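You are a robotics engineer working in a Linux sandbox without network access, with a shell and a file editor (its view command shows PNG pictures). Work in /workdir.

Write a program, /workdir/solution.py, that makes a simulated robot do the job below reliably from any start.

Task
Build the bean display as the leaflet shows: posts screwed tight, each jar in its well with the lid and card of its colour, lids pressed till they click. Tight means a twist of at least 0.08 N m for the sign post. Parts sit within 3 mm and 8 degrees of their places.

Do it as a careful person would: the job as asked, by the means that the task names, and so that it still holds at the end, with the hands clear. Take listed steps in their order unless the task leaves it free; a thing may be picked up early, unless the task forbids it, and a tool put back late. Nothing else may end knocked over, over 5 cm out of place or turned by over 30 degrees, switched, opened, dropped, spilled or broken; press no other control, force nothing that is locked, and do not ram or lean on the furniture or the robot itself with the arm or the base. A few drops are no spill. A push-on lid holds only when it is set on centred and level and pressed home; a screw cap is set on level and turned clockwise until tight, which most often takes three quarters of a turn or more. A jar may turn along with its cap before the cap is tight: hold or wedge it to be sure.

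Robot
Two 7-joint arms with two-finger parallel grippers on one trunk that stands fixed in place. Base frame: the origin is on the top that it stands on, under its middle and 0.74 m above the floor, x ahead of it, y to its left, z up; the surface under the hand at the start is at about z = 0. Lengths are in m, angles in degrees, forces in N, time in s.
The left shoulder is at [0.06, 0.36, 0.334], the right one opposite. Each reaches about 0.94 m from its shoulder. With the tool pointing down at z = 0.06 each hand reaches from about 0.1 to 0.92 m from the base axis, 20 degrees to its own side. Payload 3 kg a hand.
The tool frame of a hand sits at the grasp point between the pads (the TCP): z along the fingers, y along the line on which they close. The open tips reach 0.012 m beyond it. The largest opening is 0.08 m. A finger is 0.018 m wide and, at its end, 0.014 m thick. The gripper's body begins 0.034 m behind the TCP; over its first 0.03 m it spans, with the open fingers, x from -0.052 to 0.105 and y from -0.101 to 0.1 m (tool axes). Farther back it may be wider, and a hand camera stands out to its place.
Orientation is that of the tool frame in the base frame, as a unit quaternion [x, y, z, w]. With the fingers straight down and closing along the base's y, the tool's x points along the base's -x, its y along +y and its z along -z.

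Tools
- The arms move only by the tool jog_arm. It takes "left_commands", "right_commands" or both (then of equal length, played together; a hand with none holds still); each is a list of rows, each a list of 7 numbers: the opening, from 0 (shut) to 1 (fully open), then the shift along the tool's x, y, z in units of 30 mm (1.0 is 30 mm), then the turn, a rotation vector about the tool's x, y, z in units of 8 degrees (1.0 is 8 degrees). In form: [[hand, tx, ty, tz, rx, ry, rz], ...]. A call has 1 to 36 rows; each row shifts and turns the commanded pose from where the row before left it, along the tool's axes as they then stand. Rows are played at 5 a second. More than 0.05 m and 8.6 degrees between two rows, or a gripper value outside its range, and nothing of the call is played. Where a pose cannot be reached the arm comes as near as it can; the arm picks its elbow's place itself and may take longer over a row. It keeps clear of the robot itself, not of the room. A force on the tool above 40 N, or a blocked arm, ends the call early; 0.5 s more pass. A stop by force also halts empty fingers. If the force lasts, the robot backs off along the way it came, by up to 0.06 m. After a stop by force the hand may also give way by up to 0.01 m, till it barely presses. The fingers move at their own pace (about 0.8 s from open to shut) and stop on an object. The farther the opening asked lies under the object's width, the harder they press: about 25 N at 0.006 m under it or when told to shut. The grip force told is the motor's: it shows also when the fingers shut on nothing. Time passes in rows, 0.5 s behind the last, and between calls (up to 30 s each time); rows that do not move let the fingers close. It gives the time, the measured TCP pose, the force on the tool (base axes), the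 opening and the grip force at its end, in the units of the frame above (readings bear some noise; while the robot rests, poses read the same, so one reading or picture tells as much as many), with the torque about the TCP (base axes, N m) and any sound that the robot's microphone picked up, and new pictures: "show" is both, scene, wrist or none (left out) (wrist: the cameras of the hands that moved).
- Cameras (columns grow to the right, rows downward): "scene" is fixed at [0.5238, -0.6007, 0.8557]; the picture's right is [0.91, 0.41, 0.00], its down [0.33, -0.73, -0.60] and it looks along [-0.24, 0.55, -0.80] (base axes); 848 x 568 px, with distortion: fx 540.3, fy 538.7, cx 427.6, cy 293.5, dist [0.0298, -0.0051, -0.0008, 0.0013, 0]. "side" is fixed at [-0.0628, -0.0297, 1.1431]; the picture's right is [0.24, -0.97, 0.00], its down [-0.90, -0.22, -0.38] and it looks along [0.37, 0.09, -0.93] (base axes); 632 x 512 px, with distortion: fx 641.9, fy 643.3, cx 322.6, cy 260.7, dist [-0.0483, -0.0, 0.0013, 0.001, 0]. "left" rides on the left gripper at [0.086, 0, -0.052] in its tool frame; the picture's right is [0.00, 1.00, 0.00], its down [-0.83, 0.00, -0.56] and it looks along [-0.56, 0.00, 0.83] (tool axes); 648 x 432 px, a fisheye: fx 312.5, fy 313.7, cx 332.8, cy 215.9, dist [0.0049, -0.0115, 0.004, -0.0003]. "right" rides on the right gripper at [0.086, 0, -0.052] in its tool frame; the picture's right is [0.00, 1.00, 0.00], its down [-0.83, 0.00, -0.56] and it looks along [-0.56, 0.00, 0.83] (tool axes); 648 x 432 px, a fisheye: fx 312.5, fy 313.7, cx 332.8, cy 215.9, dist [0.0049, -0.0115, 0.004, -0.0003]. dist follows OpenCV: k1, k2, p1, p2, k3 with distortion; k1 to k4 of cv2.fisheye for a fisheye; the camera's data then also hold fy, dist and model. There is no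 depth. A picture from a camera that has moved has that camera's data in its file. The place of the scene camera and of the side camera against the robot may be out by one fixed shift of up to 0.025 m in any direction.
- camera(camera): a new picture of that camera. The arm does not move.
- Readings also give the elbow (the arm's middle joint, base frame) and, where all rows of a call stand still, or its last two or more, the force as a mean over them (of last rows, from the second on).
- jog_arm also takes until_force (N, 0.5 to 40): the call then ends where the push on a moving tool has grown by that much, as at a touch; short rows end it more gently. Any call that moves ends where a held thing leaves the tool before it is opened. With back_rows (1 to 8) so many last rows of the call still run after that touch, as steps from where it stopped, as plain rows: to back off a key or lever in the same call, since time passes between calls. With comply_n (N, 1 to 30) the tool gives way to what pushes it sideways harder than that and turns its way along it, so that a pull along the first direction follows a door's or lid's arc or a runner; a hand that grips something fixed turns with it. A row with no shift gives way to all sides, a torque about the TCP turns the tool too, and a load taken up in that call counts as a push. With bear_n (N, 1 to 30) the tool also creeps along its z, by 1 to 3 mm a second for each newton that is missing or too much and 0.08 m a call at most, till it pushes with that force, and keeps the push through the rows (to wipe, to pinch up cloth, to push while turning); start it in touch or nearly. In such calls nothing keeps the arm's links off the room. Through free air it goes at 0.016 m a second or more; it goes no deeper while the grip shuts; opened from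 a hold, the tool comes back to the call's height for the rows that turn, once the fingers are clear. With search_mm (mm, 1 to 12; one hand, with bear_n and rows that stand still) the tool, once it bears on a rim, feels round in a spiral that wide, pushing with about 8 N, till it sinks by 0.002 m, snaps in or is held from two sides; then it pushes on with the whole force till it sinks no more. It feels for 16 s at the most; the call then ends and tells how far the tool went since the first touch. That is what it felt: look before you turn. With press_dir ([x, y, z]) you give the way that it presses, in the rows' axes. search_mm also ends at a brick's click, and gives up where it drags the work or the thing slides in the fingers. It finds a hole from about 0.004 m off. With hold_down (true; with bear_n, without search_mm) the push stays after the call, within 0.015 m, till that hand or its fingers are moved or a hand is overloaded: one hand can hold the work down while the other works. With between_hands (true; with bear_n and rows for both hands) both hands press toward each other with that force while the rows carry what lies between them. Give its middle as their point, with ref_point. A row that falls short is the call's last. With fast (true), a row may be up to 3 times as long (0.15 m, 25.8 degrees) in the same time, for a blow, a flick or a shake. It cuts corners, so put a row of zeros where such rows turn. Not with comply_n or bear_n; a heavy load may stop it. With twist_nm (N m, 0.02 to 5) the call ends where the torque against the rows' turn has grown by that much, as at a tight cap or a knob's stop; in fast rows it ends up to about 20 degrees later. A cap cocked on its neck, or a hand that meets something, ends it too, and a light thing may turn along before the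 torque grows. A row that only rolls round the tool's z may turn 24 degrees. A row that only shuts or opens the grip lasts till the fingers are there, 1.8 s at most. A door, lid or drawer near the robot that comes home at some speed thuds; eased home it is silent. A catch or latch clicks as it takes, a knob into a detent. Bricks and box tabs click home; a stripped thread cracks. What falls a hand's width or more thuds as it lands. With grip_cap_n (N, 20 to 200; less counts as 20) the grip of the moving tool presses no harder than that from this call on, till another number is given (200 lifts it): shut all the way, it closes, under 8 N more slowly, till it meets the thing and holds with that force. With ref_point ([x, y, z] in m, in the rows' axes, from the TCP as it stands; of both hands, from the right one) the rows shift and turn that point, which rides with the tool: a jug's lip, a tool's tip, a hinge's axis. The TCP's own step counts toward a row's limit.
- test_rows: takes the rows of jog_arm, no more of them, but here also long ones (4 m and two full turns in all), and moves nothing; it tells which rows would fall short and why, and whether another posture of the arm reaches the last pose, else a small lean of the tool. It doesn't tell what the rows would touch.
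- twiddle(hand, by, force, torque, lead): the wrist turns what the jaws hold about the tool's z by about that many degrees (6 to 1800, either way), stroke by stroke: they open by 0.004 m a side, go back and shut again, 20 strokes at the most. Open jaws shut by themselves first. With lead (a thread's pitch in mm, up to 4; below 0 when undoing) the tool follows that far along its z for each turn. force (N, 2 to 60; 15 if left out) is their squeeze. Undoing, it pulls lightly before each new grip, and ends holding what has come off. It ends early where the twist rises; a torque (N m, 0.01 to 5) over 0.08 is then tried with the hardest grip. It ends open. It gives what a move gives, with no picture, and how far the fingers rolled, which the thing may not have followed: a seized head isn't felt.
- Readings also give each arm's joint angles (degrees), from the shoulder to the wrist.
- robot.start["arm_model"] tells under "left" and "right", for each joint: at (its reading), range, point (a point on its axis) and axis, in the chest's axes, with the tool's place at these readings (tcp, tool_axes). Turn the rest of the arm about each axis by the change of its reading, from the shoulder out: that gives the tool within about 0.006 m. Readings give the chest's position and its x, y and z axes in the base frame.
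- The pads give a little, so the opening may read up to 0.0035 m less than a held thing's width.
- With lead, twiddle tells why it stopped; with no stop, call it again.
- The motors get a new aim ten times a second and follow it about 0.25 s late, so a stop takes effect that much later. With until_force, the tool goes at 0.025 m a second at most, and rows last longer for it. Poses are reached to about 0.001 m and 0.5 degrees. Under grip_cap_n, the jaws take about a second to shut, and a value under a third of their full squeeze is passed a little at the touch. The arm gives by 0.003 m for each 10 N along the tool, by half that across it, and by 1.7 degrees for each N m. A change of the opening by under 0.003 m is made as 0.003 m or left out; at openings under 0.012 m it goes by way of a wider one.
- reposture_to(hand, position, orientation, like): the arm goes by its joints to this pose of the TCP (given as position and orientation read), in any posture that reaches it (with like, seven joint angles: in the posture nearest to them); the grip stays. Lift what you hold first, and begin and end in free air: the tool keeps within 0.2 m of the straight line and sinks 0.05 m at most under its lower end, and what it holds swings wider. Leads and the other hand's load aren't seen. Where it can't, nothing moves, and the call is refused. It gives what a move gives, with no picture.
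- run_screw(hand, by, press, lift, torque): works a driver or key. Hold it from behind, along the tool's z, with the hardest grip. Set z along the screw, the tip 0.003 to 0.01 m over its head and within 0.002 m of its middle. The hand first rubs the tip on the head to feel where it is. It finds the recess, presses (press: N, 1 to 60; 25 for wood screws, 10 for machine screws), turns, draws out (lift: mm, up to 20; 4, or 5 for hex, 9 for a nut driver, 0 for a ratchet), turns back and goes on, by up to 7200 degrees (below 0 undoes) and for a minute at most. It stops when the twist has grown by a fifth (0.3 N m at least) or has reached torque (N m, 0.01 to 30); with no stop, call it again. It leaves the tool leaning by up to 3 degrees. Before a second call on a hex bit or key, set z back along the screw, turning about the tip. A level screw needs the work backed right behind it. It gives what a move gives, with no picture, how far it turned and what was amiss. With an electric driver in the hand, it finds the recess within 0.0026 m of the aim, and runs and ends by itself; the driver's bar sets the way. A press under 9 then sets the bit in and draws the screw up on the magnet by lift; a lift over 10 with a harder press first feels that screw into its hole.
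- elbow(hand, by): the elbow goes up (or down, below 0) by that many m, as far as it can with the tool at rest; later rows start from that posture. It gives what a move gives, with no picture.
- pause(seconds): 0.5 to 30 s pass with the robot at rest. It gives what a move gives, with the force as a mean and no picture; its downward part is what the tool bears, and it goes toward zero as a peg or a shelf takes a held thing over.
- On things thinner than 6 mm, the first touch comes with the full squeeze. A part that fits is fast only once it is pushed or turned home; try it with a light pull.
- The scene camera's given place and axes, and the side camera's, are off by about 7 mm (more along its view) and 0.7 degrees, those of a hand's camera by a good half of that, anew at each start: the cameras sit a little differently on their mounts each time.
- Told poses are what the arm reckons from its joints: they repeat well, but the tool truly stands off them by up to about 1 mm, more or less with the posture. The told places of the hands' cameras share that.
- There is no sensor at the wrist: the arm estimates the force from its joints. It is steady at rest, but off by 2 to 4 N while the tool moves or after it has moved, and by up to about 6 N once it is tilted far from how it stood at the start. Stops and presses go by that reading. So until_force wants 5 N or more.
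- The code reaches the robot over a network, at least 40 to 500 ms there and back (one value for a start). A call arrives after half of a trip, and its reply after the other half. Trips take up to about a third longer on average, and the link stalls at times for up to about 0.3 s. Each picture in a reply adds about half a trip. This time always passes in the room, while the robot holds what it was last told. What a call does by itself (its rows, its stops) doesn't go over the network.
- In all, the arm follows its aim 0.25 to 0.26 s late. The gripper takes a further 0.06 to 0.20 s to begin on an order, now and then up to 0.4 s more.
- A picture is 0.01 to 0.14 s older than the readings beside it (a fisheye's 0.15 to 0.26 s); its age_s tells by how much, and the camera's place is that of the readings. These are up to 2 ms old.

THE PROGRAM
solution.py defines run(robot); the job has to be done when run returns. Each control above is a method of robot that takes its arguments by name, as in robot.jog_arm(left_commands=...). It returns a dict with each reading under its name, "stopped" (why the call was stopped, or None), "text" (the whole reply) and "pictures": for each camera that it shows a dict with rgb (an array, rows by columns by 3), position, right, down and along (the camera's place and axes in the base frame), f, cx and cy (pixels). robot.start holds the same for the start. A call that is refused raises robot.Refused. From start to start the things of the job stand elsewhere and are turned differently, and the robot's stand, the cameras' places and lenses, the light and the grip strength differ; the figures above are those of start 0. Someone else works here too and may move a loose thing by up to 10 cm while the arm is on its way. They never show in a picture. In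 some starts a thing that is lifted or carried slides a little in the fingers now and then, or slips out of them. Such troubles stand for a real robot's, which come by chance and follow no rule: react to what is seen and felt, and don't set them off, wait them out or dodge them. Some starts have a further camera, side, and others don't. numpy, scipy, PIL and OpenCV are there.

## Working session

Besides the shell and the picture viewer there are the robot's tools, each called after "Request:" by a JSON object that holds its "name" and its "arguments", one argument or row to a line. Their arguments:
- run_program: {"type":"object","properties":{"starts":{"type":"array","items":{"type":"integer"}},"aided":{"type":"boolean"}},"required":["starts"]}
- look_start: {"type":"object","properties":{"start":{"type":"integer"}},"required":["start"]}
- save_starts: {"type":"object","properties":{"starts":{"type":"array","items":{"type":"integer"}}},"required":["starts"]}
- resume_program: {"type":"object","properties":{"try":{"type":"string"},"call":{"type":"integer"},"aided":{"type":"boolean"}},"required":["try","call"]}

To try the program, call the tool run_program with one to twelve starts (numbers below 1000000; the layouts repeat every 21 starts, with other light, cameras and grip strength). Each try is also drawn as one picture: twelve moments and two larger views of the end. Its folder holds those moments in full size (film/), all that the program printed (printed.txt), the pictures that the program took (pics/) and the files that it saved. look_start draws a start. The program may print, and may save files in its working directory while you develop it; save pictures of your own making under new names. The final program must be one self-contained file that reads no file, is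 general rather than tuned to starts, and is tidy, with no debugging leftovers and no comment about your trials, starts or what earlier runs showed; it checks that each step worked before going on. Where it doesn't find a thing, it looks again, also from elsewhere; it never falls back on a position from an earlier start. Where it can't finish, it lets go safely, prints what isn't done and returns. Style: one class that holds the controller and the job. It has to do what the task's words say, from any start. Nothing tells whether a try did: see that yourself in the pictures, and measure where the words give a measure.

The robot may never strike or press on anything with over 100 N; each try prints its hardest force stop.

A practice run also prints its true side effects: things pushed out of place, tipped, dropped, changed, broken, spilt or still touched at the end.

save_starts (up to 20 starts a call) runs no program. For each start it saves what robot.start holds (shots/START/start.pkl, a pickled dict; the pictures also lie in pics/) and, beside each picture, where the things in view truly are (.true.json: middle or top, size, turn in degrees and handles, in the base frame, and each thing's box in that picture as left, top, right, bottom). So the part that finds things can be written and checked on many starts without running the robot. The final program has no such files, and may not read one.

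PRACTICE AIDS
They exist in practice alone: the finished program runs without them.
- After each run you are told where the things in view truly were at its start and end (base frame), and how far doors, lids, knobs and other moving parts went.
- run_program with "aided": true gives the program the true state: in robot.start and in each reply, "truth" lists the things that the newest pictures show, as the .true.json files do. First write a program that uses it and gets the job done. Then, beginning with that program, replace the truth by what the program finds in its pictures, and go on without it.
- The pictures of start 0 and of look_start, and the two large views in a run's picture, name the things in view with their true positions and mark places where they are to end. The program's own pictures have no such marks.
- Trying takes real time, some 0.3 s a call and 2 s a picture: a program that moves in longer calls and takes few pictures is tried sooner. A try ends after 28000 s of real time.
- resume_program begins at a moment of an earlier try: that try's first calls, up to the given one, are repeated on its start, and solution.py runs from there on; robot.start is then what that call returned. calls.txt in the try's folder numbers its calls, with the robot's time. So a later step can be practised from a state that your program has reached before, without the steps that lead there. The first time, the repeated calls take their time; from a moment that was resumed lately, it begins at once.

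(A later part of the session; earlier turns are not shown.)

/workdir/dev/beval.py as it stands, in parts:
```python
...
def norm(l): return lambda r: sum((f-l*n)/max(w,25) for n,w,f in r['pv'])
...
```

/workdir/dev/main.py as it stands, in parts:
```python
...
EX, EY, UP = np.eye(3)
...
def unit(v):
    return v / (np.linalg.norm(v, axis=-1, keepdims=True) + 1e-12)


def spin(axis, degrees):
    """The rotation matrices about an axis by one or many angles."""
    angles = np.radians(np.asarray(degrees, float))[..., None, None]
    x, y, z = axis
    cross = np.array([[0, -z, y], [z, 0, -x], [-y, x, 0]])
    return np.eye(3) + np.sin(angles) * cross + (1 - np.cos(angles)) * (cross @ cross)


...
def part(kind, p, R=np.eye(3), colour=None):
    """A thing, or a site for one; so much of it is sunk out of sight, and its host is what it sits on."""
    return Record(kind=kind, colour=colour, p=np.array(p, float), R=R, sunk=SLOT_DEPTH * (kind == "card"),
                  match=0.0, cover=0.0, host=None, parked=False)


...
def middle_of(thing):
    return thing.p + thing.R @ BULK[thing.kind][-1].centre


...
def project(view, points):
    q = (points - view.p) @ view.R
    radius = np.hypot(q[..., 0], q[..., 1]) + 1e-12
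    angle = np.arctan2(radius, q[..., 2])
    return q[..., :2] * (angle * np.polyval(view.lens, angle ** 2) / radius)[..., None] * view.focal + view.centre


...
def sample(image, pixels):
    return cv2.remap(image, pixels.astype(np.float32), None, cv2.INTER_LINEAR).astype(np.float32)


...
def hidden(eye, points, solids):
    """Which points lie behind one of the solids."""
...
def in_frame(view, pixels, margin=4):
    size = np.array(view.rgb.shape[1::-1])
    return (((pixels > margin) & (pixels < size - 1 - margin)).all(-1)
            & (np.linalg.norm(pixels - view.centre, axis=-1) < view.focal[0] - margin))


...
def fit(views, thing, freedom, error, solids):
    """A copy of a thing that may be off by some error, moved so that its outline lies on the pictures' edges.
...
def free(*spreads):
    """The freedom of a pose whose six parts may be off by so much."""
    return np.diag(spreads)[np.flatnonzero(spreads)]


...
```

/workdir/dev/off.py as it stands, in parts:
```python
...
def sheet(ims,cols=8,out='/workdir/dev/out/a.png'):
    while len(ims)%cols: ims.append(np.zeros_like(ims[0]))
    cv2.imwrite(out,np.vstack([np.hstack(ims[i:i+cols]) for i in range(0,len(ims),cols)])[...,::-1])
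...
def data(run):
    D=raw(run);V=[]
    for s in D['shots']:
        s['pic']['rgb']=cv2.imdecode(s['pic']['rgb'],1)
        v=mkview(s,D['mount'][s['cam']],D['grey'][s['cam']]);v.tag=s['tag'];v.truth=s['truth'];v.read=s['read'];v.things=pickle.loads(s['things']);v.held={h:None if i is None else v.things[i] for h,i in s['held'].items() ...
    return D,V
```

View /workdir/dev/out/a.png

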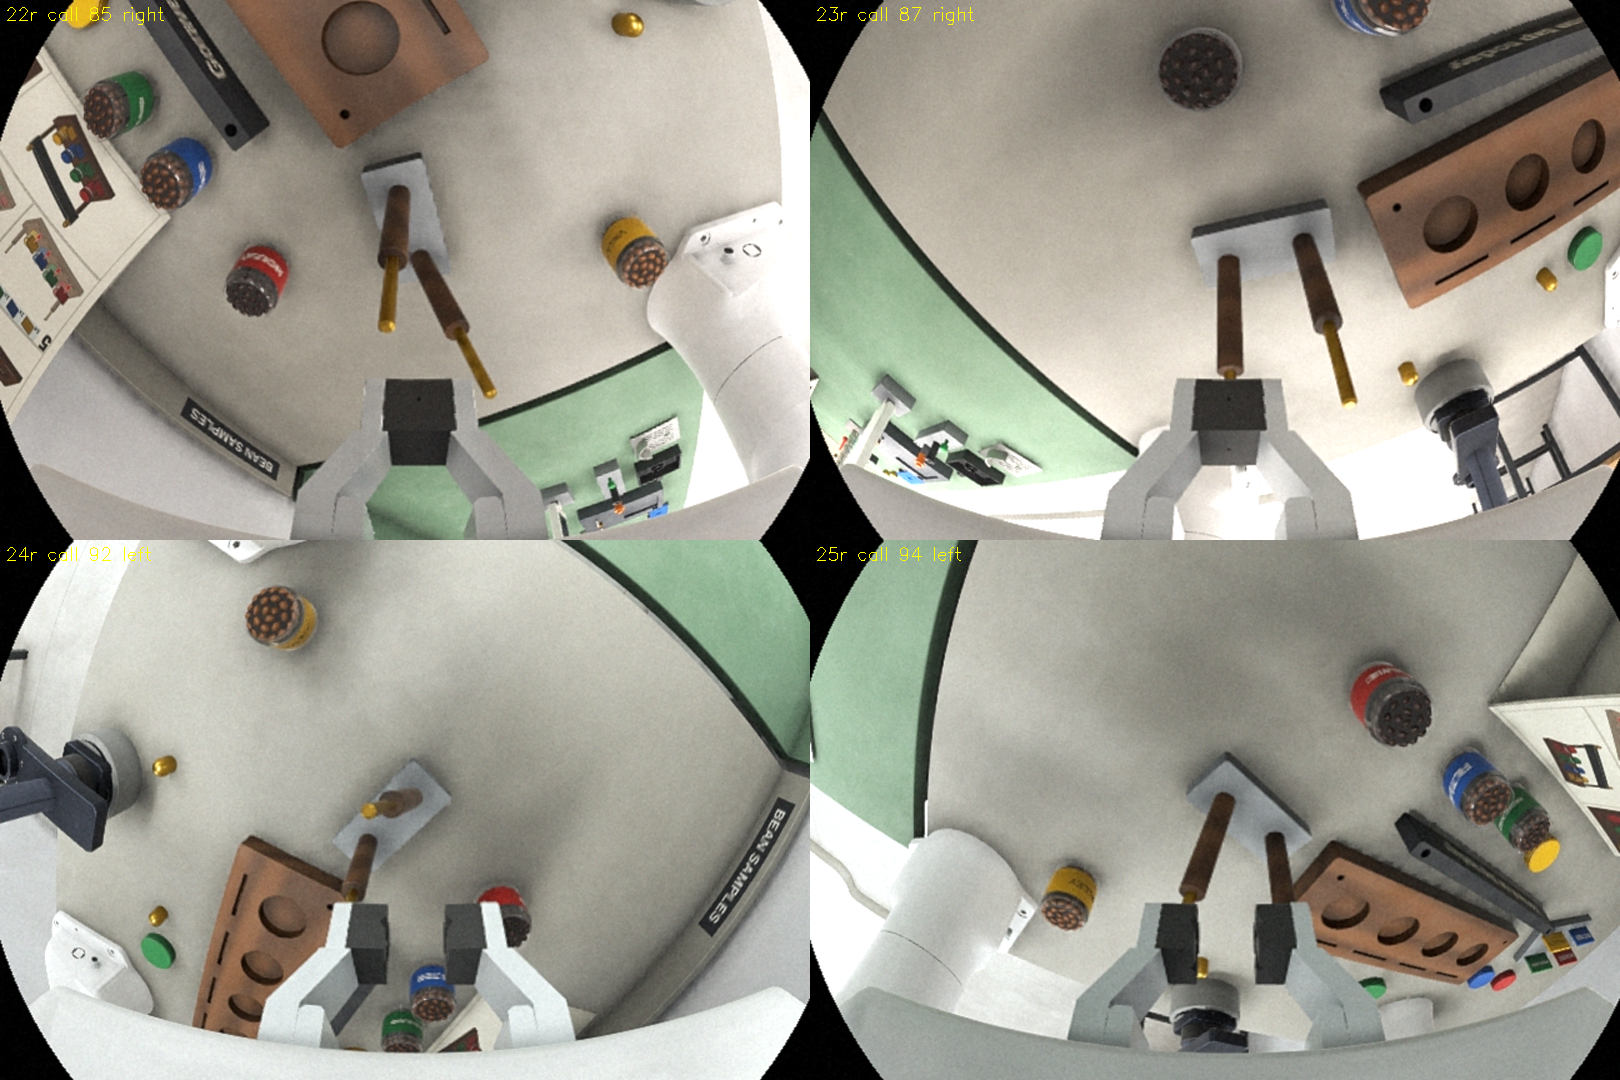

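```bash
cd /workdir/dev && cat > t.py <<'E'
from off import *
D,V=data('032_start56');ims=[]
c=np.array([.334,.065,.026])
for v in V[68:84]:
    u=project(v,c);d=np.linalg.norm(v.p-c)
    if d<.42 and in_frame(v,u,30):
        r=.055*312/d;sc=300/(2*r);M=np.array([[sc,0,150-u[0]*sc],[0,sc,150-u[1]*sc]])
        ims.append(cv2.warpAffine(np.clip(v.rgb*1.25,0,255).astype(np.uint8),M,(300,300),flags=cv2.INTER_CUBIC))
ims=ims[:8]
t=[t for t in V[40].things if t.kind=='jar' and t.colour=='red'][0];c=t.p+.031*UP
for v in [V[60],*V[:20]]:
    u=project(v,c);d=np.linalg.norm(v.p-c)
    if d<.42 and in_frame(v,u,30) and len(ims)<10:
        r=.055*312/d;sc=300/(2*r);M=np.array([[sc,0,150-u[0]*sc],[0,sc,150-u[1]*sc]])
        ims.append(cv2.warpAffine(np.clip(v.rgb*1.25,0,255).astype(np.uint8),M,(300,300),flags=cv2.INTER_CUBIC))
sheet(ims,5)
E
python3 t.py
```

```text
(no output)
```

View /workdir/dev/out/a.png

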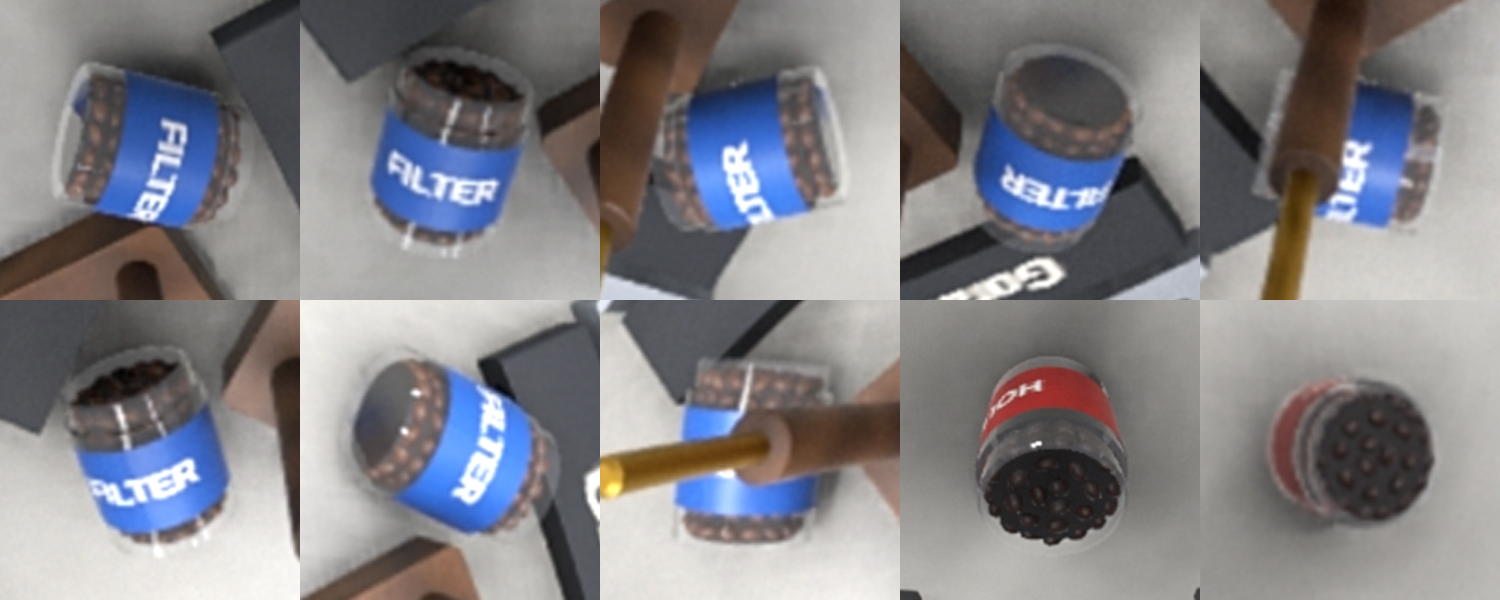

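```bash
cd /workdir/dev && cat > t.py <<'E'
from off import *
def rough(v,c,R,r):
    P=c+(np.linspace(0.1,1,12)[:,None,None]*r*(spin(UP,np.arange(0,360,20))@EX))@R.T
    u=project(v,P)
    if not in_frame(v,u).all() or hidden(v.p,P[-1],v.solids).any(): return None
    b=sample(v.rgb,u).sum(2)+15
    return np.std(b)/b.mean(), np.median(np.abs(np.diff(b,2,axis=0)).max(0))/b.mean(), np.median(np.ptp(b,axis=0))/b.mean()
res={}
def add(k,v,c,R,r,sg=1):
    d=v.p-c
    if np.linalg.norm(d)<.38 and sg*unit(d)@R[:,2]>.35 and (x:=rough(v,c,R,r)): res.setdefault(k,[]).append(x)
for run in ['031_start66']+[f'032_start{i}' for i in range(54,64)]:
    D,V=data(run);T=V[30].things
    for v in V[:19]:
        for t in T:
            if t.kind=='jar': add('jar top',v,t.p+.058*UP,t.R,.015)
            if t.kind=='lid': add('lid top',v,t.p+.015*UP,t.R,.022)
    if run.endswith('56'):
        c=np.array([.334,.065,.0254]);W=V[68:74]
        t=max((fit(W,part('jar',c-.031*R[:,2],R,'blue'),free(.004,.004,0,0,0,10),.008,[]) for R in spin(UP,range(180,360,15))@spin(EY,90)),key=support);print(t.match,t.R[:,2])
        for v in V[68:]: add('jar end A',v,middle_of(t)+.027*t.R[:,2],t.R,.015);add('jar end B',v,middle_of(t)-.027*t.R[:,2],t.R,.015,-1)
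for run in ('029_start18','029_start20'):
    D,V=data(run)
    seen={}
    for i,v in enumerate(V[19:]):
        for u in v.truth:
            if u['tilt']>5: seen[u['name'],round(u['centre'][0],2),round(u['centre'][1],2)]=(i+19,u['tilt'],u['centre'][2])
            if u['name']=='jar lid' and u['tilt']>170: add('lid inside',v,np.array(u['centre'])+.0075*UP,np.eye(3),.022)
    print(seen)
np.set_printoptions(precision=3)
for k,x in res.items(): print(k,len(x));print(np.percentile(x,[0,5,50,95,100],axis=0).T)
E
python3 t.py
```

```text
0.8700632805963978 [ 0.71 -0.71  0.  ]
{('highland coffee card', 0.47, -0.26): (57, 90, 0.002), ('filter coffee card', 0.38, -0.45): (57, 90, 0.018), ('valley coffee card', 0.29, -0.28): (57, 90, 0.002), ('house blend jar', 0.26, 0.02): (57, 90, 0.053), ('highland coffee jar', 0.42, 0.37): (57, 90, 0.026), ('filter coffee jar', 0.42, -0.01): (45, 90, 0.026), ('filter coffee jar', 0.42, 0.03): (57, 90, 0.026), ('jar lid', 0.48, -0.03): (57, 180, 0.008)}
{('house blend card', 0.2, -0.35): (57, 90, 0.002), ('house blend jar', 0.09, 0.09): (57, 90, 0.026), ('highland coffee jar', 0.45, 0.34): (57, 90, 0.026), ('sign post', 0.3, 0.41): (57, 90, 0.009), ('valley coffee jar', 0.38, 0.36): (57, 92, 0.043), ('header sign', 0.36, 0.03): (57, 90, 0.009)}
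jar top 166
[[0.084 0.115 0.163 0.236 0.268]
 [0.113 0.157 0.282 0.437 0.606]
 [0.24  0.292 0.471 0.655 0.796]]
lid top 98
[[0.007 0.01  0.019 0.044 0.057]
 [0.015 0.02  0.036 0.067 0.098]
 [0.019 0.023 0.042 0.076 0.09 ]]
jar end A 2
[[0.426 0.429 0.453 0.478 0.481]
 [0.211 0.212 0.224 0.237 0.238]
 [0.58  0.58  0.582 0.583 0.583]]
jar end B 3
[[0.087 0.09  0.115 0.133 0.135]
 [0.023 0.024 0.036 0.037 0.037]
 [0.076 0.08  0.109 0.277 0.295]]
lid inside 4
[[0.251 0.253 0.263 0.269 0.27 ]
 [0.157 0.163 0.197 0.225 0.23 ]
 [0.454 0.463 0.534 0.614 0.624]]
```

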